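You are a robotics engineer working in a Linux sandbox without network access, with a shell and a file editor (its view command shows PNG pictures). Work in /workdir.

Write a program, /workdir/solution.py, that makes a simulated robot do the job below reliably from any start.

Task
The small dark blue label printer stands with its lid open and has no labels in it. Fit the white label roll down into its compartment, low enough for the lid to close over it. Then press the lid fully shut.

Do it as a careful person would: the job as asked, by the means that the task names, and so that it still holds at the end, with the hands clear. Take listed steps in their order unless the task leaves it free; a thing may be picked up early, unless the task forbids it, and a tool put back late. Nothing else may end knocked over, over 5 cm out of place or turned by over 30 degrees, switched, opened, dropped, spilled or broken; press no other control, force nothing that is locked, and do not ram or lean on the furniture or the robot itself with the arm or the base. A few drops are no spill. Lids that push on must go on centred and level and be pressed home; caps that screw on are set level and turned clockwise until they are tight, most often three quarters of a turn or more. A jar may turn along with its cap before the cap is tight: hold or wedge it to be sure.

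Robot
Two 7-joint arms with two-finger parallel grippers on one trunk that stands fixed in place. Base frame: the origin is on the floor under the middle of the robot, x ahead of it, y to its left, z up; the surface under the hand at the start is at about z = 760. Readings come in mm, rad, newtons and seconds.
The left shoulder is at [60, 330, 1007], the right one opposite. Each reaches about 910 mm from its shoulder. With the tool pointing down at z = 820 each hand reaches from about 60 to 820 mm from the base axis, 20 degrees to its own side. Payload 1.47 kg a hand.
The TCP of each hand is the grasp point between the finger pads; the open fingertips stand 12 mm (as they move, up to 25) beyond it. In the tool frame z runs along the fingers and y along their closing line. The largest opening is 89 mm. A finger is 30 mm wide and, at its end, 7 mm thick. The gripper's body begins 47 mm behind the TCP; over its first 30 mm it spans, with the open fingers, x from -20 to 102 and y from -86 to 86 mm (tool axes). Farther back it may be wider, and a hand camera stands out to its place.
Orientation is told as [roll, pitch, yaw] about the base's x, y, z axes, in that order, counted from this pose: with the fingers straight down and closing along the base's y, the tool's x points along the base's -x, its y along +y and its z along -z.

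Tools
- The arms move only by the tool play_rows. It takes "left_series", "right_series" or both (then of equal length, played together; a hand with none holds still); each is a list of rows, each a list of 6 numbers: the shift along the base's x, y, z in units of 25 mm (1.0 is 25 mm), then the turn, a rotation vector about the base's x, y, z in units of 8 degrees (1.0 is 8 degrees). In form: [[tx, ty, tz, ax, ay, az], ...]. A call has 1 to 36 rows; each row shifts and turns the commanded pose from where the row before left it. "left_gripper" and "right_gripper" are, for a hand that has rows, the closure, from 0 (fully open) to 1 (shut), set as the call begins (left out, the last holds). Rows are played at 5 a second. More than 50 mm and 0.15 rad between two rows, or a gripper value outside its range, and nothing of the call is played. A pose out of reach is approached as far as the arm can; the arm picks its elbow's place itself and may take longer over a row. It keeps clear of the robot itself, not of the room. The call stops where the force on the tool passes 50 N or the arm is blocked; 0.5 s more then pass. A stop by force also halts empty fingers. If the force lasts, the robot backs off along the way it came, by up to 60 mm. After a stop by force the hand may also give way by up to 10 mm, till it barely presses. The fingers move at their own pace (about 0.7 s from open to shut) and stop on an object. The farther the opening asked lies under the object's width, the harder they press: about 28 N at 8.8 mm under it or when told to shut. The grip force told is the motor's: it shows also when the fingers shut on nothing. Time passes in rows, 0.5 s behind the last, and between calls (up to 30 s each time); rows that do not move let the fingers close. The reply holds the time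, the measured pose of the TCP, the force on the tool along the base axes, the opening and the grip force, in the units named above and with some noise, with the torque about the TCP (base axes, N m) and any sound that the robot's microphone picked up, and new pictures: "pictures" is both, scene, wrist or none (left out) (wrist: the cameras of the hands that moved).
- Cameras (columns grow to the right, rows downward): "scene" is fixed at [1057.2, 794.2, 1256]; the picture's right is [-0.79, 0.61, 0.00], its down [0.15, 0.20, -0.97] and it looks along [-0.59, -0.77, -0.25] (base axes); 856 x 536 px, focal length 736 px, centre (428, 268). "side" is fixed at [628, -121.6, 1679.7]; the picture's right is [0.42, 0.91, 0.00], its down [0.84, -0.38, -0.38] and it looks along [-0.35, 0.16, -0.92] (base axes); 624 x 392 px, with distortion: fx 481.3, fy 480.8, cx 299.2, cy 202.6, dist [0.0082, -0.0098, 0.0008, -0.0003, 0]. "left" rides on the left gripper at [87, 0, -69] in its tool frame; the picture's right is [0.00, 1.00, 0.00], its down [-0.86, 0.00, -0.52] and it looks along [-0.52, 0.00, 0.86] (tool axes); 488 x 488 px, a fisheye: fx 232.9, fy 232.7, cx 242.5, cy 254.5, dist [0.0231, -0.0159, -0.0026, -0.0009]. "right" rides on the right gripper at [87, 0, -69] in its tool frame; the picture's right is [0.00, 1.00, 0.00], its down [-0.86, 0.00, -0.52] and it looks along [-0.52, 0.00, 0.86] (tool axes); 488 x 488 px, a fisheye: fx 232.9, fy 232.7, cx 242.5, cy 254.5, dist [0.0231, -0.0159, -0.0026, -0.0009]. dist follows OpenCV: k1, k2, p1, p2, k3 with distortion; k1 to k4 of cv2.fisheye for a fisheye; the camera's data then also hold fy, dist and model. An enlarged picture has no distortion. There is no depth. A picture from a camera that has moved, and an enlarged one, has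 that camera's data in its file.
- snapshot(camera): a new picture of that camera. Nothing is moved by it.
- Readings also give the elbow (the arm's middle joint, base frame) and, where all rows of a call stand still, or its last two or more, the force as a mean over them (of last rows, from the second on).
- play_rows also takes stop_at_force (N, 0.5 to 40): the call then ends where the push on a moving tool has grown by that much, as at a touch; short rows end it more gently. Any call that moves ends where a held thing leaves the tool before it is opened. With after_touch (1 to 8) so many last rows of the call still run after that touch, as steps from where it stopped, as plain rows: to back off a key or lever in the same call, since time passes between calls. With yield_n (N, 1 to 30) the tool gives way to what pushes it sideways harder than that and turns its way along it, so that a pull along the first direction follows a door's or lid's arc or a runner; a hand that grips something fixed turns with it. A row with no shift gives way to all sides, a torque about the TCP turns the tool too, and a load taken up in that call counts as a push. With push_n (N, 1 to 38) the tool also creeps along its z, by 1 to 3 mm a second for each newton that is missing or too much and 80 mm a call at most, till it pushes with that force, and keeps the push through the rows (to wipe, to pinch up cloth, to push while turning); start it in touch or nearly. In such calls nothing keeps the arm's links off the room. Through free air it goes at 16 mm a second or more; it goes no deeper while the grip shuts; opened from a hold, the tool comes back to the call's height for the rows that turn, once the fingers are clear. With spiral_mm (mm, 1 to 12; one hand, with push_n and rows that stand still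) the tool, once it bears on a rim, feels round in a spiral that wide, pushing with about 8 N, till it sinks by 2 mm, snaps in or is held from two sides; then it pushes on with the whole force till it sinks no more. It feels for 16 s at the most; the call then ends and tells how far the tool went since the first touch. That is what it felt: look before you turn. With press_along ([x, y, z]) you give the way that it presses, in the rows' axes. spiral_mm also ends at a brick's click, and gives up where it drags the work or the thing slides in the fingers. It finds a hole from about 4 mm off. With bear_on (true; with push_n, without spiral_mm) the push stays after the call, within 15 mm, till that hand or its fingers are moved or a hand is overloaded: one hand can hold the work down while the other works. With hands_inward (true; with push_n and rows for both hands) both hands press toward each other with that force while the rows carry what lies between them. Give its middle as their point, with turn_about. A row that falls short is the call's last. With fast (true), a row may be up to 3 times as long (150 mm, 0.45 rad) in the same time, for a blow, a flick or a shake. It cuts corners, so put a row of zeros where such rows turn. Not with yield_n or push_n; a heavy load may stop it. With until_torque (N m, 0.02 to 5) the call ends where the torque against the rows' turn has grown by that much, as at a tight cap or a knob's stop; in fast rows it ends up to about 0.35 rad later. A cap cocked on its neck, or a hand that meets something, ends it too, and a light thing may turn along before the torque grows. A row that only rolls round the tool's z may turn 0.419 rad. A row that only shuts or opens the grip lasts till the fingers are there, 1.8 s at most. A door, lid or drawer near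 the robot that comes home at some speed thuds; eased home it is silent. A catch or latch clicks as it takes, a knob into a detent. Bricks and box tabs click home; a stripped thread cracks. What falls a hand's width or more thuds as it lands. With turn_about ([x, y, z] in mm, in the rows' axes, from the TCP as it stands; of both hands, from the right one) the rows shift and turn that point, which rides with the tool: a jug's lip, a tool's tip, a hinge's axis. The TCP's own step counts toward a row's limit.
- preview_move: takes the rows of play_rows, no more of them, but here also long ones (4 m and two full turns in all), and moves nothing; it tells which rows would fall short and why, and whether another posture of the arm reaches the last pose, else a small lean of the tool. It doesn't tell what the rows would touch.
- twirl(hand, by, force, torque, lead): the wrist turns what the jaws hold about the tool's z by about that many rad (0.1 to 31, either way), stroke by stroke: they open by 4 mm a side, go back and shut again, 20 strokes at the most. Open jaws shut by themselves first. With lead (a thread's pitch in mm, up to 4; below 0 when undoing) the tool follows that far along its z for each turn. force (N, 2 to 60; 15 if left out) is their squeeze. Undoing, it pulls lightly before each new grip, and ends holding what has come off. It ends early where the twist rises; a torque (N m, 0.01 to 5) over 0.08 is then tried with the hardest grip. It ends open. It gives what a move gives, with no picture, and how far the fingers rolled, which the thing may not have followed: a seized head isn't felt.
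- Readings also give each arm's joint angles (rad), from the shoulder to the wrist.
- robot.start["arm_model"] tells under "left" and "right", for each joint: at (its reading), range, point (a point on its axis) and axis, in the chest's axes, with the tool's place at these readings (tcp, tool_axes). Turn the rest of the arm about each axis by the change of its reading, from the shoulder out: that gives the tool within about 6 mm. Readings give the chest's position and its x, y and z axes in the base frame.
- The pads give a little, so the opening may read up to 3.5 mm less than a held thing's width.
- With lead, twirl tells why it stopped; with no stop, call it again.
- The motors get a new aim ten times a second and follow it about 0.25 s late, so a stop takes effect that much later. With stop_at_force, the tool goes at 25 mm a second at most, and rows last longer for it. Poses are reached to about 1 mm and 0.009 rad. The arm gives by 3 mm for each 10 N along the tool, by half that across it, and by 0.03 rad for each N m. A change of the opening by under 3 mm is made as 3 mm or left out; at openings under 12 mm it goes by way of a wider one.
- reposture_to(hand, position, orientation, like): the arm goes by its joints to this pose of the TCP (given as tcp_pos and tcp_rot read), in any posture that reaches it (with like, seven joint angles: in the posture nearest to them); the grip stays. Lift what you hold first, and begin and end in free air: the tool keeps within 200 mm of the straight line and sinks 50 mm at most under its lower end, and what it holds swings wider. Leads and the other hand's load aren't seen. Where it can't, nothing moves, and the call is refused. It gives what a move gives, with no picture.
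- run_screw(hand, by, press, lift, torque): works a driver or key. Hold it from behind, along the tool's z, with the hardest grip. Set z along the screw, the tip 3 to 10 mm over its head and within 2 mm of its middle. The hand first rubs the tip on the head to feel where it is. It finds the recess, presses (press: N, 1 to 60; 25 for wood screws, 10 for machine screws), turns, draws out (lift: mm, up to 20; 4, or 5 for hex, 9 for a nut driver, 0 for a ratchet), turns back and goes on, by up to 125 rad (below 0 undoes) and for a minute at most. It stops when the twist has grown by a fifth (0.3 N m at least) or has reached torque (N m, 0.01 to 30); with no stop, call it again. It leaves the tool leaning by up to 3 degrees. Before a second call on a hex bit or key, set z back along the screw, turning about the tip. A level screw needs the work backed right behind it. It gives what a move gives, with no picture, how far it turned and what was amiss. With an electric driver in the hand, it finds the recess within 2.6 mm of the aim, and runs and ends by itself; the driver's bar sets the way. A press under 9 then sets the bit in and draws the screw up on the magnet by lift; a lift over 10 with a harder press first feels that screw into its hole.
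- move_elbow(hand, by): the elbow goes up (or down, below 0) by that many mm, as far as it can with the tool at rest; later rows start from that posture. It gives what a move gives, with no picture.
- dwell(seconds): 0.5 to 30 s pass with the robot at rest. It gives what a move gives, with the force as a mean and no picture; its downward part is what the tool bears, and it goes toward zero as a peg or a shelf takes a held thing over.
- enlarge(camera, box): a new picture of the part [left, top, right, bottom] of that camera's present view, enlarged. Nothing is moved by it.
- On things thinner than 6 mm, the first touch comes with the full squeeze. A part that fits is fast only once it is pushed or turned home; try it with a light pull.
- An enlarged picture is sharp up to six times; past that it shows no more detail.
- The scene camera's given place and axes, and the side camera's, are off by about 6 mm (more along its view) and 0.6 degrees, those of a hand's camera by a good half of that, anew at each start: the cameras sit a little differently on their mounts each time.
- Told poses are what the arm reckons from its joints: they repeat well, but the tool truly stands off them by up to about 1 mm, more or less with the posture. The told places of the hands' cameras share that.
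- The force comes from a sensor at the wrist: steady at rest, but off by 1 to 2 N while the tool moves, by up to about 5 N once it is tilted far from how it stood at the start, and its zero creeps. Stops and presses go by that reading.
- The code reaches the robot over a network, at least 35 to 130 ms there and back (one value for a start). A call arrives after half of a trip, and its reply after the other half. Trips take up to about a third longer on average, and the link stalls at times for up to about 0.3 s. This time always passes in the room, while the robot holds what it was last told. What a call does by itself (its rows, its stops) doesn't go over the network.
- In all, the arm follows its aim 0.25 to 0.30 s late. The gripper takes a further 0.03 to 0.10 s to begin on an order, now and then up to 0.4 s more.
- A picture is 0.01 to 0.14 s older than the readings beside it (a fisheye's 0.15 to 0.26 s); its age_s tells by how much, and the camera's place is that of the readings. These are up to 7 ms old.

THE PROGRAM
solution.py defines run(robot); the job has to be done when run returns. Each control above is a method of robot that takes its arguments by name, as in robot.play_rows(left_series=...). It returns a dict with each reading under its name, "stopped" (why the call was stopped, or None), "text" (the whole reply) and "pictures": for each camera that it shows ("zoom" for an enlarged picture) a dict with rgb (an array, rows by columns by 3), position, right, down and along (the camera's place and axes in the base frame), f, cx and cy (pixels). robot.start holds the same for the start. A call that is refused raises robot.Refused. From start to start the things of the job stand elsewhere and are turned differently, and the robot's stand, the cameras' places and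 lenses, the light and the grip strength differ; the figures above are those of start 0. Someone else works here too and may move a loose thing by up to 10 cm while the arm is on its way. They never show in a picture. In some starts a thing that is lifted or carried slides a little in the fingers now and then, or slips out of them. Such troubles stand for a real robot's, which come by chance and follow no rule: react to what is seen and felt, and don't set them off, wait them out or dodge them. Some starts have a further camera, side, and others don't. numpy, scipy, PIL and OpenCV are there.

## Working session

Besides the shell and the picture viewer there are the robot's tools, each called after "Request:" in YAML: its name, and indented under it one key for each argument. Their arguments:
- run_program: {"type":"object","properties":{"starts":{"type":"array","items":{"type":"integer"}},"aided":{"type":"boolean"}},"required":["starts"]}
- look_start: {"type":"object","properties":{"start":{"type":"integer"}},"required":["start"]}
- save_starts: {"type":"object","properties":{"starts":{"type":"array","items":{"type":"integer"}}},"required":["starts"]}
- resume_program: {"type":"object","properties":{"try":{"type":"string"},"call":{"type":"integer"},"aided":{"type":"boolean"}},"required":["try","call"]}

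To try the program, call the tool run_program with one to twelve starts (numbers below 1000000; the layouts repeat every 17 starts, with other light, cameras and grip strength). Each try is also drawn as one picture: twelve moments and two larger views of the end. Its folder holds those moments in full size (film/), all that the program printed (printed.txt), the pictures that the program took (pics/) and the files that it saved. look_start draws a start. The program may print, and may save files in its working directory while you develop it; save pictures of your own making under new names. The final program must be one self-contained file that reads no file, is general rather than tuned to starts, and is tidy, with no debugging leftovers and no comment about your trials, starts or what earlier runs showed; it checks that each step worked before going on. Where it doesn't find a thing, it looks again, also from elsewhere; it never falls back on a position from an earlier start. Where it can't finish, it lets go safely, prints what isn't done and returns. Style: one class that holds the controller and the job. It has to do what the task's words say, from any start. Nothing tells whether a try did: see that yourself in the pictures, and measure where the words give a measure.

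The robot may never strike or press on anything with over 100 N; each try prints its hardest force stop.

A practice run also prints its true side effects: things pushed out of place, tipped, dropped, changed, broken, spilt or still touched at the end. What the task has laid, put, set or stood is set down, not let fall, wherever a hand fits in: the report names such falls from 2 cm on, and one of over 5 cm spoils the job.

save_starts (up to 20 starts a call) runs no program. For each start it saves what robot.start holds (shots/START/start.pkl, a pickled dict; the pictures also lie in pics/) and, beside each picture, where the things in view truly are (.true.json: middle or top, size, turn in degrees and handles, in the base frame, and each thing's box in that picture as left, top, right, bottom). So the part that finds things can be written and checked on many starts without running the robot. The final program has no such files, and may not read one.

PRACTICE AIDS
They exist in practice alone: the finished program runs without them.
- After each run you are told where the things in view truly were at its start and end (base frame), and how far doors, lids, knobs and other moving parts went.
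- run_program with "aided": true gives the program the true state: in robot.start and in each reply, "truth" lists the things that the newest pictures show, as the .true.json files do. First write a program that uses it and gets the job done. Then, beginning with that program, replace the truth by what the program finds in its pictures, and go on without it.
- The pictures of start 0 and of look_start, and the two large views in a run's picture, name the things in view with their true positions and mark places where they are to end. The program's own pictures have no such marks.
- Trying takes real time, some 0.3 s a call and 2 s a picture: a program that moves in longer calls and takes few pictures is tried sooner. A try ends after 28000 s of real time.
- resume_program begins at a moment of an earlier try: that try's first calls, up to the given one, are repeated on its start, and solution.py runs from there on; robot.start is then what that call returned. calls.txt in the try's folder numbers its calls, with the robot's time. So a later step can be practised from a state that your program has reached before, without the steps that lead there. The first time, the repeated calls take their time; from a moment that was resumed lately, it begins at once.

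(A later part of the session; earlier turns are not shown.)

Request:
run_program:
  starts: [119019,221055,323125,425228,527332,629367,731640,833731,935836,8556,17166,34059]

```text
start 119019: the program ran to its end; ended at 87 s after 37 calls; force stops 0; side effects: none; picture: runs/020_start119019/film.png
truly, at the start (base frame, mm): label roll middle [824.0, 130.0, 789.0], turned -171.0 degrees; label printer roll bay top [513.0, -80.0, 775.0], turned 90.0 degrees; label printer cover middle [427.0, -80.0, 887.0], turned to 105.0 degrees (shut 0.0, open 105.0); card scanner plug middle [395.0, -260.0, 805.0], turned 90.0 degrees; label printer plug middle [395.0, 60.0, 805.0], turned 90.0 degrees; label printer middle [598.0, -80.0, 795.0], turned 90.0 degrees; label printer print key middle [598.0, -65.0, 823.0], slid to -0.0 (shut 0.0, open 2.0); label printer cord middle [431.0, 5.0, 768.0]; copier plug middle [395.0, -430.0, 805.0], turned 90.0 degrees; tablet dock middle [530.0, 300.0, 787.0], turned 90.0 degrees; tablet dock plug middle [395.0, 430.0, 805.0], turned 90.0 degrees
truly, at the end (base frame, mm): label roll middle [505.0, -79.0, 799.0], turned -1.0 degrees; label printer roll bay top [513.0, -80.0, 775.0], turned 90.0 degrees; label printer cover middle [512.0, -80.0, 842.0], turned to -0.0 degrees (shut 0.0, open 105.0); label printer print key middle [599.0, -65.0, 823.0], slid to -0.0 (shut 0.0, open 2.0); label printer middle [598.0, -80.0, 795.0], turned 90.0 degrees; label printer cord middle [431.0, 5.0, 768.0]; card scanner cord middle [637.0, -252.0, 764.0]; label printer plug middle [395.0, 60.0, 805.0], turned 90.0 degrees; card scanner plug middle [395.0, -260.0, 805.0], turned 90.0 degrees; card scanner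 middle [903.0, -140.0, 796.0], turned 90.0 degrees; copier plug middle [395.0, -430.0, 805.0], turned 90.0 degrees; card scanner scan key middle [928.0, -138.0, 823.0], slid to -0.0 (shut 0.0, open 2.0); expired licence middle [871.0, 102.0, 760.0], turned 85.0 degrees; tablet dock middle [530.0, 300.0, 787.0], turned 90.0 degrees; copier cord middle [540.0, -472.0, 767.0]; banded bundle of forms middle [150.0, -720.0, 992.0], turned 90.0 degrees
truly, parts that move: label printer cover turns from 0 (shut) to 105 (open) degrees: 105 at the start, -0 to 105 on the way, -0 at the end; label printer print key slides from 0 (shut) to 2 (open) mm: -0 at the start, -0 to -0 on the way, -0 at the end; card scanner scan key slides from 0 (shut) to 2 (open) mm: -0 at the start, -0 to -0 on the way, -0 at the end
Done: the roll lies in its bay and the lid is latched.

start 221055: the program ran to its end; ended at 86 s after 37 calls; force stops 0; side effects: none; picture: runs/020_start221055/film.png
truly, at the start (base frame, mm): label roll middle [632.0, 190.0, 788.0], turned 97.0 degrees; label printer roll bay top [513.0, -80.0, 775.0], turned 90.0 degrees; label printer cover middle [427.0, -80.0, 887.0], turned to 105.0 degrees (shut 0.0, open 105.0); card scanner plug middle [395.0, -260.0, 805.0], turned 90.0 degrees; copier plug middle [395.0, -430.0, 805.0], turned 90.0 degrees; label printer plug middle [395.0, 60.0, 805.0], turned 90.0 degrees; label printer middle [598.0, -80.0, 795.0], turned 90.0 degrees; label printer print key middle [598.0, -65.0, 823.0], slid to -0.0 (shut 0.0, open 2.0); card scanner cord middle [637.0, -252.0, 764.0]; label printer cord middle [431.0, 5.0, 768.0]; copier cord middle [540.0, -472.0, 767.0]; tablet dock middle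 [530.0, 300.0, 787.0], turned 90.0 degrees; tablet dock contact pins middle [510.0, 300.0, 774.0], slid to -0.0 (shut 0.0, open 3.0); tablet dock plug middle [395.0, 430.0, 805.0], turned 90.0 degrees
truly, at the end (base frame, mm): label roll middle [508.0, -79.0, 799.0], turned 179.0 degrees; label printer roll bay top [513.0, -80.0, 775.0], turned 90.0 degrees; label printer cover middle [512.0, -80.0, 842.0], turned to -0.0 degrees (shut 0.0, open 105.0); label printer print key middle [598.0, -65.0, 823.0], slid to -0.0 (shut 0.0, open 2.0); label printer middle [598.0, -80.0, 795.0], turned 90.0 degrees; label printer cord middle [431.0, 5.0, 768.0]; label printer plug middle [395.0, 60.0, 805.0], turned 90.0 degrees; card scanner cord middle [637.0, -252.0, 764.0]; card scanner plug middle [395.0, -260.0, 805.0], turned 90.0 degrees; copier plug middle [395.0, -430.0, 805.0], turned 90.0 degrees; card scanner middle [903.0, -140.0, 796.0], turned 90.0 degrees; card scanner scan key middle [928.0, -138.0, 823.0], slid to -0.0 (shut 0.0, open 2.0); expired licence middle [870.0, 100.0, 760.0], turned 85.0 degrees; tablet dock middle [530.0, 300.0, 787.0], turned 90.0 degrees; tablet dock contact pins middle [510.0, 300.0, 774.0], slid to -0.0 (shut 0.0, open 3.0); copier cord middle [540.0, -472.0, 767.0]
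truly, parts that move: label printer cover turns from 0 (shut) to 105 (open) degrees: 105 at the start, -0 to 105 on the way, -0 at the end; label printer print key slides from 0 (shut) to 2 (open) mm: -0 at the start, -0 to -0 on the way, -0 at the end; tablet dock contact pins slides from 0 (shut) to 3 (open) mm: -0 at the start, -0 to -0 on the way, -0 at the end; card scanner scan key slides from 0 (shut) to 2 (open) mm: -0 at the start, -0 to -0 on the way, -0 at the end
Done: the roll lies in its bay and the lid is latched.

start 323125: the program ran to its end; ended at 85 s after 37 calls; force stops 0; side effects: none; picture: runs/020_start323125/film.png
truly, at the start (base frame, mm): label roll middle [671.0, 194.0, 788.0], turned -138.0 degrees; label printer roll bay top [463.0, -30.0, 775.0], turned 90.0 degrees; label printer cover middle [377.0, -30.0, 887.0], turned to 105.0 degrees (shut 0.0, open 105.0); label printer plug middle [345.0, 110.0, 805.0], turned 90.0 degrees; card scanner plug middle [345.0, -210.0, 805.0], turned 90.0 degrees; label printer cord middle [381.0, 55.0, 768.0]; tablet dock middle [480.0, 350.0, 787.0], turned 90.0 degrees; label printer print key middle [548.0, -15.0, 823.0], slid to -0.0 (shut 0.0, open 2.0); label printer middle [548.0, -30.0, 795.0], turned 90.0 degrees; copier plug middle [345.0, -380.0, 805.0], turned 90.0 degrees; tablet dock plug middle [345.0, 480.0, 805.0], turned 90.0 degrees
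truly, at the end (base frame, mm): label roll middle [460.0, -27.0, 799.0], turned -1.0 degrees; label printer roll bay top [463.0, -30.0, 775.0], turned 90.0 degrees; label printer cover middle [462.0, -30.0, 842.0], turned to -0.0 degrees (shut 0.0, open 105.0); label printer print key middle [548.0, -15.0, 823.0], slid to -0.0 (shut 0.0, open 2.0); label printer middle [548.0, -30.0, 795.0], turned 90.0 degrees; label printer cord middle [381.0, 55.0, 768.0]; card scanner cord middle [587.0, -202.0, 764.0]; label printer plug middle [345.0, 110.0, 805.0], turned 90.0 degrees; card scanner plug middle [345.0, -210.0, 805.0], turned 90.0 degrees; copier plug middle [345.0, -380.0, 805.0], turned 90.0 degrees; card scanner middle [853.0, -90.0, 796.0], turned 90.0 degrees; card scanner scan key middle [878.0, -88.0, 823.0], slid to -0.0 (shut 0.0, open 2.0); expired licence middle [820.0, 150.0, 760.0], turned 85.0 degrees; tablet dock middle [480.0, 350.0, 787.0], turned 90.0 degrees; copier cord middle [490.0, -422.0, 767.0]; banded bundle of forms middle [100.0, -670.0, 992.0], turned 90.0 degrees
truly, parts that move: label printer cover turns from 0 (shut) to 105 (open) degrees: 105 at the start, -0 to 105 on the way, -0 at the end; label printer print key slides from 0 (shut) to 2 (open) mm: -0 at the start, -0 to -0 on the way, -0 at the end; middle credenza top drawer slides from 0 (shut) to 503 (open) mm: 0 at the start, 0 to 0 on the way, 0 at the end; card scanner scan key slides from 0 (shut) to 2 (open) mm: -0 at the start, -0 to -0 on the way, -0 at the end
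Done: the roll lies in its bay and the lid is latched.

start 425228: the program ran to its end; ended at 85 s after 37 calls; force stops 0; side effects: none; picture: runs/020_start425228/film.png
truly, at the start (base frame, mm): label roll middle [515.0, 165.0, 788.0], turned 0.0 degrees; label printer roll bay top [463.0, -30.0, 775.0], turned 90.0 degrees; label printer cover middle [377.0, -30.0, 887.0], turned to 105.0 degrees (shut 0.0, open 105.0); card scanner plug middle [345.0, -210.0, 805.0], turned 90.0 degrees; label printer plug middle [345.0, 110.0, 805.0], turned 90.0 degrees; label printer print key middle [548.0, -15.0, 823.0], slid to -0.0 (shut 0.0, open 2.0); label printer middle [548.0, -30.0, 795.0], turned 90.0 degrees; tablet dock middle [480.0, 350.0, 787.0], turned 90.0 degrees; copier plug middle [345.0, -380.0, 805.0], turned 90.0 degrees; label printer cord middle [381.0, 55.0, 768.0]
truly, at the end (base frame, mm): label roll middle [455.0, -27.0, 799.0], turned -4.0 degrees; label printer roll bay top [463.0, -30.0, 775.0], turned 90.0 degrees; label printer cover middle [463.0, -30.0, 842.0], turned to -0.0 degrees (shut 0.0, open 105.0); label printer print key middle [549.0, -15.0, 823.0], slid to -0.0 (shut 0.0, open 2.0); label printer middle [548.0, -30.0, 795.0], turned 90.0 degrees; label printer cord middle [382.0, 55.0, 768.0]; card scanner cord middle [587.0, -202.0, 764.0]; label printer plug middle [345.0, 110.0, 805.0], turned 90.0 degrees; card scanner plug middle [345.0, -210.0, 805.0], turned 90.0 degrees; copier plug middle [345.0, -380.0, 805.0], turned 90.0 degrees; card scanner middle [853.0, -90.0, 796.0], turned 90.0 degrees; card scanner scan key middle [878.0, -88.0, 823.0], slid to -0.0 (shut 0.0, open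 2.0); expired licence middle [820.0, 150.0, 760.0], turned 85.0 degrees; copier cord middle [490.0, -422.0, 767.0]; tablet dock middle [480.0, 350.0, 787.0], turned 90.0 degrees; banded bundle of forms middle [100.0, -670.0, 992.0], turned 90.0 degrees
truly, parts that move: label printer cover turns from 0 (shut) to 105 (open) degrees: 105 at the start, -0 to 105 on the way, -0 at the end; label printer print key slides from 0 (shut) to 2 (open) mm: -0 at the start, -0 to -0 on the way, -0 at the end; tablet dock contact pins slides from 0 (shut) to 3 (open) mm: -0 at the start, -0 to -0 on the way, -0 at the end; card scanner scan key slides from 0 (shut) to 2 (open) mm: -0 at the start, -0 to -0 on the way, -0 at the end
Done: the roll lies in its bay and the lid is latched.

start 527332: the program ran to its end; ended at 85 s after 37 calls; force stops 0; side effects: none; picture: runs/020_start527332/film.png
truly, at the start (base frame, mm): label roll middle [649.0, 133.0, 788.0], turned -39.0 degrees; label printer roll bay top [513.0, -30.0, 775.0], turned 90.0 degrees; label printer cover middle [427.0, -30.0, 887.0], turned to 105.0 degrees (shut 0.0, open 105.0); card scanner plug middle [395.0, -210.0, 805.0], turned 90.0 degrees; label printer plug middle [395.0, 110.0, 805.0], turned 90.0 degrees; label printer cord middle [431.0, 55.0, 768.0]; copier plug middle [395.0, -380.0, 805.0], turned 90.0 degrees; label printer print key middle [598.0, -15.0, 823.0], slid to -0.0 (shut 0.0, open 2.0); label printer middle [598.0, -30.0, 795.0], turned 90.0 degrees; tablet dock middle [530.0, 350.0, 787.0], turned 90.0 degrees
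truly, at the end (base frame, mm): label roll middle [506.0, -28.0, 799.0], turned -4.0 degrees; label printer roll bay top [513.0, -30.0, 775.0], turned 90.0 degrees; label printer cover middle [512.0, -30.0, 842.0], turned to -0.0 degrees (shut 0.0, open 105.0); label printer print key middle [598.0, -15.0, 823.0], slid to -0.0 (shut 0.0, open 2.0); label printer middle [598.0, -30.0, 795.0], turned 90.0 degrees; label printer cord middle [431.0, 55.0, 768.0]; label printer plug middle [395.0, 110.0, 805.0], turned 90.0 degrees; card scanner cord middle [637.0, -202.0, 764.0]; card scanner plug middle [395.0, -210.0, 805.0], turned 90.0 degrees; copier plug middle [395.0, -380.0, 805.0], turned 90.0 degrees; card scanner middle [903.0, -90.0, 796.0], turned 90.0 degrees; card scanner scan key middle [928.0, -88.0, 823.0], slid to -0.0 (shut 0.0, open 2.0); expired licence middle [870.0, 150.0, 760.0], turned 85.0 degrees; banded bundle of forms middle [150.0, -670.0, 992.0], turned 90.0 degrees; tablet dock middle [530.0, 350.0, 787.0], turned 90.0 degrees; copier cord middle [540.0, -422.0, 767.0]
truly, parts that move: label printer cover turns from 0 (shut) to 105 (open) degrees: 105 at the start, -0 to 105 on the way, -0 at the end; label printer print key slides from 0 (shut) to 2 (open) mm: -0 at the start, -0 to -0 on the way, -0 at the end; card scanner scan key slides from 0 (shut) to 2 (open) mm: -0 at the start, -0 to -0 on the way, -0 at the end
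Done: the roll lies in its bay and the lid is latched.

start 629367: the program ran to its end; ended at 83 s after 37 calls; force stops 0; side effects: none; picture: runs/020_start629367/film.png
truly, at the start (base frame, mm): label roll middle [584.0, 132.0, 788.0], turned -21.0 degrees; label printer roll bay top [463.0, -30.0, 775.0], turned 90.0 degrees; label printer cover middle [377.0, -30.0, 887.0], turned to 105.0 degrees (shut 0.0, open 105.0); card scanner plug middle [345.0, -210.0, 805.0], turned 90.0 degrees; label printer plug middle [345.0, 110.0, 805.0], turned 90.0 degrees; label printer print key middle [548.0, -15.0, 823.0], slid to -0.0 (shut 0.0, open 2.0); label printer middle [548.0, -30.0, 795.0], turned 90.0 degrees; label printer cord middle [381.0, 55.0, 768.0]; copier plug middle [345.0, -380.0, 805.0], turned 90.0 degrees; tablet dock middle [480.0, 350.0, 787.0], turned 90.0 degrees; card scanner cord middle [587.0, -202.0, 764.0]
truly, at the end (base frame, mm): label roll middle [461.0, -27.0, 799.0], turned 178.0 degrees; label printer roll bay top [463.0, -30.0, 775.0], turned 90.0 degrees; label printer cover middle [462.0, -30.0, 842.0], turned to -0.0 degrees (shut 0.0, open 105.0); label printer print key middle [548.0, -15.0, 823.0], slid to -0.0 (shut 0.0, open 2.0); label printer middle [548.0, -30.0, 795.0], turned 90.0 degrees; label printer cord middle [381.0, 55.0, 768.0]; label printer plug middle [345.0, 110.0, 805.0], turned 90.0 degrees; card scanner cord middle [587.0, -202.0, 764.0]; card scanner plug middle [345.0, -210.0, 805.0], turned 90.0 degrees; copier plug middle [345.0, -380.0, 805.0], turned 90.0 degrees; card scanner middle [853.0, -90.0, 796.0], turned 90.0 degrees; card scanner scan key middle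 [878.0, -88.0, 823.0], slid to -0.0 (shut 0.0, open 2.0); expired licence middle [820.0, 150.0, 760.0], turned 85.0 degrees; tablet dock middle [480.0, 350.0, 787.0], turned 90.0 degrees; copier cord middle [490.0, -422.0, 767.0]; banded bundle of forms middle [100.0, -670.0, 992.0], turned 90.0 degrees
truly, parts that move: label printer cover turns from 0 (shut) to 105 (open) degrees: 105 at the start, -0 to 105 on the way, -0 at the end; label printer print key slides from 0 (shut) to 2 (open) mm: -0 at the start, -0 to -0 on the way, -0 at the end; card scanner scan key slides from 0 (shut) to 2 (open) mm: -0 at the start, -0 to -0 on the way, -0 at the end
Done: the roll lies in its bay and the lid is latched.

start 731640: the program ran to its end; ended at 85 s after 37 calls; force stops 0; side effects: none; picture: runs/020_start731640/film.png
truly, at the start (base frame, mm): label roll middle [715.0, 85.0, 788.0], turned 143.0 degrees; label printer roll bay top [513.0, -80.0, 775.0], turned 90.0 degrees; label printer cover middle [427.0, -80.0, 887.0], turned to 105.0 degrees (shut 0.0, open 105.0); card scanner plug middle [395.0, -260.0, 805.0], turned 90.0 degrees; label printer plug middle [395.0, 60.0, 805.0], turned 90.0 degrees; copier plug middle [395.0, -430.0, 805.0], turned 90.0 degrees; label printer middle [598.0, -80.0, 795.0], turned 90.0 degrees; label printer print key middle [598.0, -65.0, 823.0], slid to -0.0 (shut 0.0, open 2.0); label printer cord middle [431.0, 5.0, 768.0]; card scanner cord middle [637.0, -252.0, 764.0]; tablet dock middle [530.0, 300.0, 787.0], turned 90.0 degrees; tablet dock contact pins middle [510.0, 300.0, 774.0], slid to -0.0 (shut 0.0, open 3.0); copier cord middle [540.0, -472.0, 767.0]
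truly, at the end (base frame, mm): label roll middle [513.0, -77.0, 799.0], turned 176.0 degrees; label printer roll bay top [513.0, -80.0, 775.0], turned 90.0 degrees; label printer cover middle [512.0, -80.0, 842.0], turned to -0.0 degrees (shut 0.0, open 105.0); label printer print key middle [599.0, -65.0, 823.0], slid to -0.0 (shut 0.0, open 2.0); label printer middle [598.0, -80.0, 795.0], turned 90.0 degrees; label printer cord middle [432.0, 5.0, 768.0]; label printer plug middle [395.0, 60.0, 805.0], turned 90.0 degrees; card scanner cord middle [637.0, -252.0, 764.0]; card scanner plug middle [395.0, -260.0, 805.0], turned 90.0 degrees; copier plug middle [395.0, -430.0, 805.0], turned 90.0 degrees; card scanner middle [903.0, -140.0, 796.0], turned 90.0 degrees; card scanner scan key middle [928.0, -138.0, 823.0], slid to -0.0 (shut 0.0, open 2.0); expired licence middle [870.0, 100.0, 760.0], turned 85.0 degrees; tablet dock middle [530.0, 300.0, 787.0], turned 90.0 degrees; tablet dock contact pins middle [510.0, 300.0, 774.0], slid to -0.0 (shut 0.0, open 3.0); copier cord middle [540.0, -472.0, 767.0]
truly, parts that move: label printer cover turns from 0 (shut) to 105 (open) degrees: 105 at the start, -0 to 105 on the way, -0 at the end; label printer print key slides from 0 (shut) to 2 (open) mm: -0 at the start, -0 to -0 on the way, -0 at the end; tablet dock contact pins slides from 0 (shut) to 3 (open) mm: -0 at the start, -0 to -0 on the way, -0 at the end; card scanner scan key slides from 0 (shut) to 2 (open) mm: -0 at the start, -0 to -0 on the way, -0 at the end
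Done: the roll lies in its bay and the lid is latched.

start 833731: the program ran to its end; ended at 86 s after 37 calls; force stops 0; side effects: none; picture: runs/020_start833731/film.png
truly, at the start (base frame, mm): label roll middle [561.0, 22.0, 788.0], turned -47.0 degrees; label printer roll bay top [513.0, -80.0, 775.0], turned 90.0 degrees; label printer cover middle [427.0, -80.0, 887.0], turned to 105.0 degrees (shut 0.0, open 105.0); card scanner plug middle [395.0, -260.0, 805.0], turned 90.0 degrees; label printer plug middle [395.0, 60.0, 805.0], turned 90.0 degrees; copier plug middle [395.0, -430.0, 805.0], turned 90.0 degrees; label printer cord middle [431.0, 5.0, 768.0]; label printer middle [598.0, -80.0, 795.0], turned 90.0 degrees; label printer print key middle [598.0, -65.0, 823.0], slid to -0.0 (shut 0.0, open 2.0); card scanner cord middle [637.0, -252.0, 764.0]; copier cord middle [540.0, -472.0, 767.0]; tablet dock middle [530.0, 300.0, 787.0], turned 90.0 degrees; tablet dock contact pins middle [510.0, 300.0, 774.0], slid to -0.0 (shut 0.0, open 3.0)
truly, at the end (base frame, mm): label roll middle [507.0, -78.0, 799.0], turned 177.0 degrees; label printer roll bay top [513.0, -80.0, 775.0], turned 90.0 degrees; label printer cover middle [512.0, -80.0, 842.0], turned to -0.0 degrees (shut 0.0, open 105.0); label printer print key middle [598.0, -65.0, 823.0], slid to -0.0 (shut 0.0, open 2.0); label printer middle [598.0, -80.0, 795.0], turned 90.0 degrees; label printer cord middle [431.0, 5.0, 768.0]; label printer plug middle [395.0, 60.0, 805.0], turned 90.0 degrees; card scanner cord middle [637.0, -252.0, 764.0]; card scanner plug middle [395.0, -260.0, 805.0], turned 90.0 degrees; copier plug middle [395.0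, -430.0, 805.0], turned 90.0 degrees; card scanner middle [903.0, -140.0, 796.0], turned 90.0 degrees; card scanner scan key middle [928.0, -138.0, 823.0], slid to -0.0 (shut 0.0, open 2.0); expired licence middle [870.0, 100.0, 760.0], turned 85.0 degrees; tablet dock middle [530.0, 300.0, 787.0], turned 90.0 degrees; tablet dock contact pins middle [510.0, 300.0, 774.0], slid to -0.0 (shut 0.0, open 3.0); copier cord middle [540.0, -472.0, 767.0]
truly, parts that move: label printer cover turns from 0 (shut) to 105 (open) degrees: 105 at the start, -0 to 105 on the way, -0 at the end; label printer print key slides from 0 (shut) to 2 (open) mm: -0 at the start, -0 to -0 on the way, -0 at the end; tablet dock contact pins slides from 0 (shut) to 3 (open) mm: -0 at the start, -0 to -0 on the way, -0 at the end; card scanner scan key slides from 0 (shut) to 2 (open) mm: -0 at the start, -0 to -0 on the way, -0 at the end
Done: the roll lies in its bay and the lid is latched.

start 935836: the program ran to its end; ended at 91 s after 38 calls; force stops 0; side effects: none; picture: runs/020_start935836/film.png
truly, at the start (base frame, mm): label roll middle [685.0, 253.0, 788.0], turned 94.0 degrees; label printer roll bay top [563.0, -130.0, 775.0], turned 90.0 degrees; label printer cover middle [477.0, -130.0, 887.0], turned to 105.0 degrees (shut 0.0, open 105.0); card scanner plug middle [445.0, -310.0, 805.0], turned 90.0 degrees; label printer plug middle [445.0, 10.0, 805.0], turned 90.0 degrees; label printer cord middle [481.0, -45.0, 768.0]
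truly, at the end (base frame, mm): label roll middle [560.0, -129.0, 799.0], turned 177.0 degrees; label printer roll bay top [564.0, -130.0, 775.0], turned 90.0 degrees; label printer cover middle [563.0, -130.0, 842.0], turned to -0.0 degrees (shut 0.0, open 105.0); label printer print key middle [649.0, -115.0, 823.0], slid to -0.0 (shut 0.0, open 2.0); label printer middle [648.0, -130.0, 795.0], turned 90.0 degrees; card scanner cord middle [687.0, -302.0, 764.0]; label printer cord middle [482.0, -45.0, 768.0]; card scanner plug middle [445.0, -310.0, 805.0], turned 90.0 degrees; label printer plug middle [445.0, 10.0, 805.0], turned 90.0 degrees; copier plug middle [445.0, -480.0, 805.0], turned 90.0 degrees; card scanner middle [953.0, -190.0, 796.0], turned 90.0 degrees; tablet dock plug middle [445.0, 380.0, 805.0], turned 90.0 degrees; card scanner scan key middle [978.0, -188.0, 823.0], slid to -0.0 (shut 0.0, open 2.0); copier cord middle [590.0, -522.0, 767.0]; expired licence middle [920.0, 50.0, 760.0], turned 85.0 degrees; tablet dock cord middle [488.0, 342.0, 767.0]
truly, parts that move: label printer cover turns from 0 (shut) to 105 (open) degrees: 105 at the start, -0 to 105 on the way, -0 at the end; label printer print key slides from 0 (shut) to 2 (open) mm: -0 at the start, -0 to -0 on the way, -0 at the end; mail time stamp trip lever slides from 0 (shut) to 6 (open) mm: -0 at the start, -0 to -0 on the way, -0 at the end; card scanner scan key slides from 0 (shut) to 2 (open) mm: -0 at the start, -0 to -0 on the way, -0 at the end
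Done: the roll lies in its bay and the lid is latched.

start 8556: the program ran to its end; ended at 87 s after 37 calls; force stops 0; side effects: none; picture: runs/020_start8556/film.png
truly, at the start (base frame, mm): label roll middle [512.0, 128.0, 788.0], turned -23.0 degrees; label printer roll bay top [513.0, -80.0, 775.0], turned 90.0 degrees; label printer cover middle [427.0, -80.0, 887.0], turned to 105.0 degrees (shut 0.0, open 105.0); card scanner plug middle [395.0, -260.0, 805.0], turned 90.0 degrees; label printer plug middle [395.0, 60.0, 805.0], turned 90.0 degrees; label printer cord middle [431.0, 5.0, 768.0]; copier plug middle [395.0, -430.0, 805.0], turned 90.0 degrees; label printer middle [598.0, -80.0, 795.0], turned 90.0 degrees; label printer print key middle [598.0, -65.0, 823.0], slid to -0.0 (shut 0.0, open 2.0); tablet dock middle [530.0, 300.0, 787.0], turned 90.0 degrees
truly, at the end (base frame, mm): label roll middle [507.0, -77.0, 799.0], turned -5.0 degrees; label printer roll bay top [514.0, -80.0, 775.0], turned 90.0 degrees; label printer cover middle [513.0, -80.0, 842.0], turned to -0.0 degrees (shut 0.0, open 105.0); label printer print key middle [599.0, -65.0, 823.0], slid to -0.0 (shut 0.0, open 2.0); label printer middle [598.0, -80.0, 795.0], turned 90.0 degrees; label printer cord middle [432.0, 5.0, 768.0]; card scanner cord middle [637.0, -252.0, 764.0]; label printer plug middle [395.0, 60.0, 805.0], turned 90.0 degrees; card scanner plug middle [395.0, -260.0, 805.0], turned 90.0 degrees; copier plug middle [395.0, -430.0, 805.0], turned 90.0 degrees; card scanner middle [903.0, -140.0, 796.0], turned 90.0 degrees; card scanner scan key middle [928.0, -138.0, 823.0], slid to -0.0 (shut 0.0, open 2.0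); expired licence middle [870.0, 100.0, 760.0], turned 85.0 degrees; tablet dock middle [530.0, 300.0, 787.0], turned 90.0 degrees; copier cord middle [540.0, -472.0, 767.0]; banded bundle of forms middle [150.0, -720.0, 992.0], turned 90.0 degrees
truly, parts that move: label printer cover turns from 0 (shut) to 105 (open) degrees: 105 at the start, -0 to 105 on the way, -0 at the end; label printer print key slides from 0 (shut) to 2 (open) mm: -0 at the start, -0 to -0 on the way, -0 at the end; tablet dock contact pins slides from 0 (shut) to 3 (open) mm: -0 at the start, -0 to -0 on the way, -0 at the end; card scanner scan key slides from 0 (shut) to 2 (open) mm: -0 at the start, -0 to -0 on the way, -0 at the end
Done: the roll lies in its bay and the lid is latched.

start 17166: the program ran to its end; ended at 86 s after 37 calls; force stops 0; side effects: none; picture: runs/020_start17166/film.png
truly, at the start (base frame, mm): label roll middle [695.0, 151.0, 788.0], turned 2.0 degrees; label printer roll bay top [513.0, -80.0, 775.0], turned 90.0 degrees; label printer cover middle [427.0, -80.0, 887.0], turned to 105.0 degrees (shut 0.0, open 105.0); card scanner plug middle [395.0, -260.0, 805.0], turned 90.0 degrees; label printer plug middle [395.0, 60.0, 805.0], turned 90.0 degrees; copier plug middle [395.0, -430.0, 805.0], turned 90.0 degrees; label printer cord middle [431.0, 5.0, 768.0]
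truly, at the end (base frame, mm): label roll middle [511.0, -78.0, 799.0], turned 178.0 degrees; label printer roll bay top [513.0, -80.0, 775.0], turned 90.0 degrees; label printer cover middle [512.0, -80.0, 842.0], turned to -0.0 degrees (shut 0.0, open 105.0); label printer print key middle [599.0, -65.0, 823.0], slid to -0.0 (shut 0.0, open 2.0); label printer middle [598.0, -80.0, 795.0], turned 90.0 degrees; label printer cord middle [432.0, 5.0, 768.0]; card scanner cord middle [637.0, -252.0, 764.0]; label printer plug middle [395.0, 60.0, 805.0], turned 90.0 degrees; card scanner plug middle [395.0, -260.0, 805.0], turned 90.0 degrees; copier plug middle [395.0, -430.0, 805.0], turned 90.0 degrees; card scanner middle [902.0, -140.0, 796.0], turned 90.0 degrees; card scanner scan key middle [928.0, -138.0, 823.0], slid to -0.0 (shut 0.0, open 2.0); expired licence middle [870.0, 100.0, 760.0], turned 85.0 degrees; tablet dock middle [530.0, 300.0, 787.0], turned 90.0 degrees; copier cord middle [540.0, -473.0, 767.0]; banded bundle of forms middle [150.0, -720.0, 992.0], turned 90.0 degrees
truly, parts that move: label printer cover turns from 0 (shut) to 105 (open) degrees: 105 at the start, -0 to 105 on the way, -0 at the end; label printer print key slides from 0 (shut) to 2 (open) mm: -0 at the start, -0 to -0 on the way, -0 at the end; card scanner scan key slides from 0 (shut) to 2 (open) mm: -0 at the start, -0 to -0 on the way, -0 at the end
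Done: the roll lies in its bay and the lid is latched.

start 34059: the program ran to its end; ended at 84 s after 37 calls; force stops 0; side effects: none; picture: runs/020_start34059/film.png
truly, at the start (base frame, mm): label roll middle [607.0, 152.0, 788.0], turned -163.0 degrees; label printer roll bay top [563.0, -30.0, 775.0], turned 90.0 degrees; label printer cover middle [477.0, -30.0, 887.0], turned to 105.0 degrees (shut 0.0, open 105.0); label printer plug middle [445.0, 110.0, 805.0], turned 90.0 degrees; card scanner plug middle [445.0, -210.0, 805.0], turned 90.0 degrees; label printer cord middle [481.0, 55.0, 768.0]; tablet dock middle [580.0, 350.0, 787.0], turned 90.0 degrees; tablet dock contact pins middle [560.0, 350.0, 774.0], slid to -0.0 (shut 0.0, open 3.0); tablet dock plug middle [445.0, 480.0, 805.0], turned 90.0 degrees; copier plug middle [445.0, -380.0, 805.0], turned 90.0 degrees; label printer middle [648.0, -30.0, 795.0], turned 90.0 degrees; tablet dock cord middle [488.0, 442.0, 767.0]; label printer print key middle [648.0, -15.0, 823.0], slid to -0.0 (shut 0.0, open 2.0)
truly, at the end (base frame, mm): label roll middle [562.0, -27.0, 799.0], turned -3.0 degrees; label printer roll bay top [563.0, -30.0, 775.0], turned 90.0 degrees; label printer cover middle [562.0, -30.0, 842.0], turned to -0.0 degrees (shut 0.0, open 105.0); label printer print key middle [648.0, -15.0, 823.0], slid to -0.0 (shut 0.0, open 2.0); label printer middle [648.0, -30.0, 795.0], turned 90.0 degrees; label printer cord middle [481.0, 55.0, 768.0]; label printer plug middle [445.0, 110.0, 805.0], turned 90.0 degrees; card scanner cord middle [687.0, -202.0, 764.0]; card scanner plug middle [445.0, -210.0, 805.0], turned 90.0 degrees;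 copier plug middle [445.0, -380.0, 805.0], turned 90.0 degrees; card scanner middle [953.0, -90.0, 796.0], turned 90.0 degrees; banded bundle of forms middle [200.0, -670.0, 992.0], turned 90.0 degrees; card scanner scan key middle [978.0, -88.0, 823.0], slid to -0.0 (shut 0.0, open 2.0); expired licence middle [920.0, 150.0, 760.0], turned 85.0 degrees; tablet dock middle [580.0, 350.0, 787.0], turned 90.0 degrees; copier cord middle [590.0, -422.0, 767.0]
truly, parts that move: label printer cover turns from 0 (shut) to 105 (open) degrees: 105 at the start, -0 to 105 on the way, -0 at the end; tablet dock contact pins slides from 0 (shut) to 3 (open) mm: -0 at the start, -0 to -0 on the way, -0 at the end; label printer print key slides from 0 (shut) to 2 (open) mm: -0 at the start, -0 to -0 on the way, -0 at the end; card scanner scan key slides from 0 (shut) to 2 (open) mm: -0 at the start, -0 to -0 on the way, -0 at the end
Done: the roll lies in its bay and the lid is latched.
```

View /workdir/runs/020_start119019/film.png

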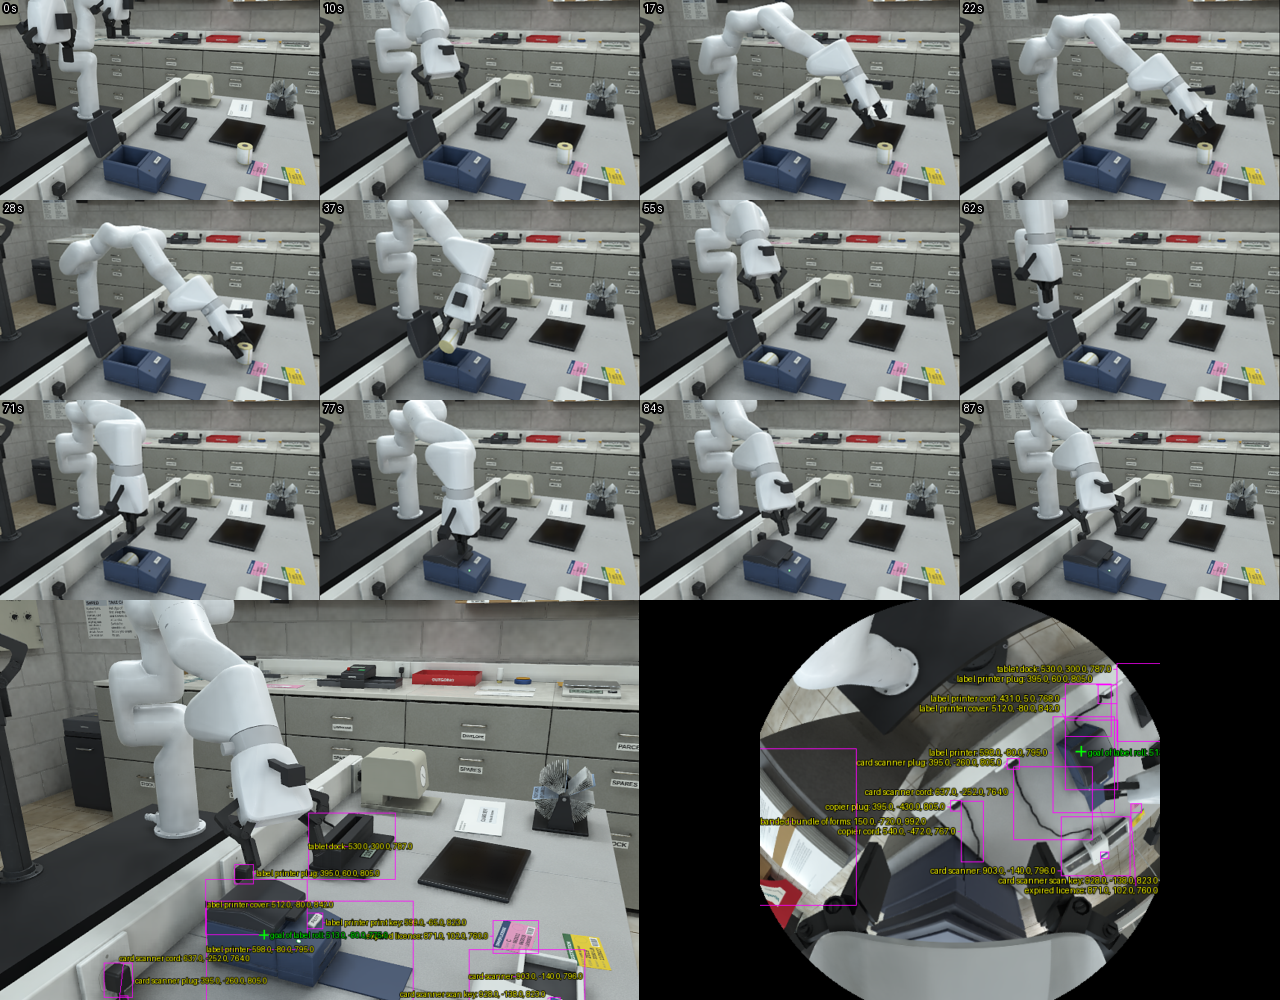

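```bash
cd /workdir && cmp solution.py tmp/final_v3.py && echo "solution.py is the tested file"; cat runs/020_*/printed.txt | sort | uniq -c
```

```text
solution.py is the tested file
     12 Done: the roll lies in its bay and the lid is latched.
```

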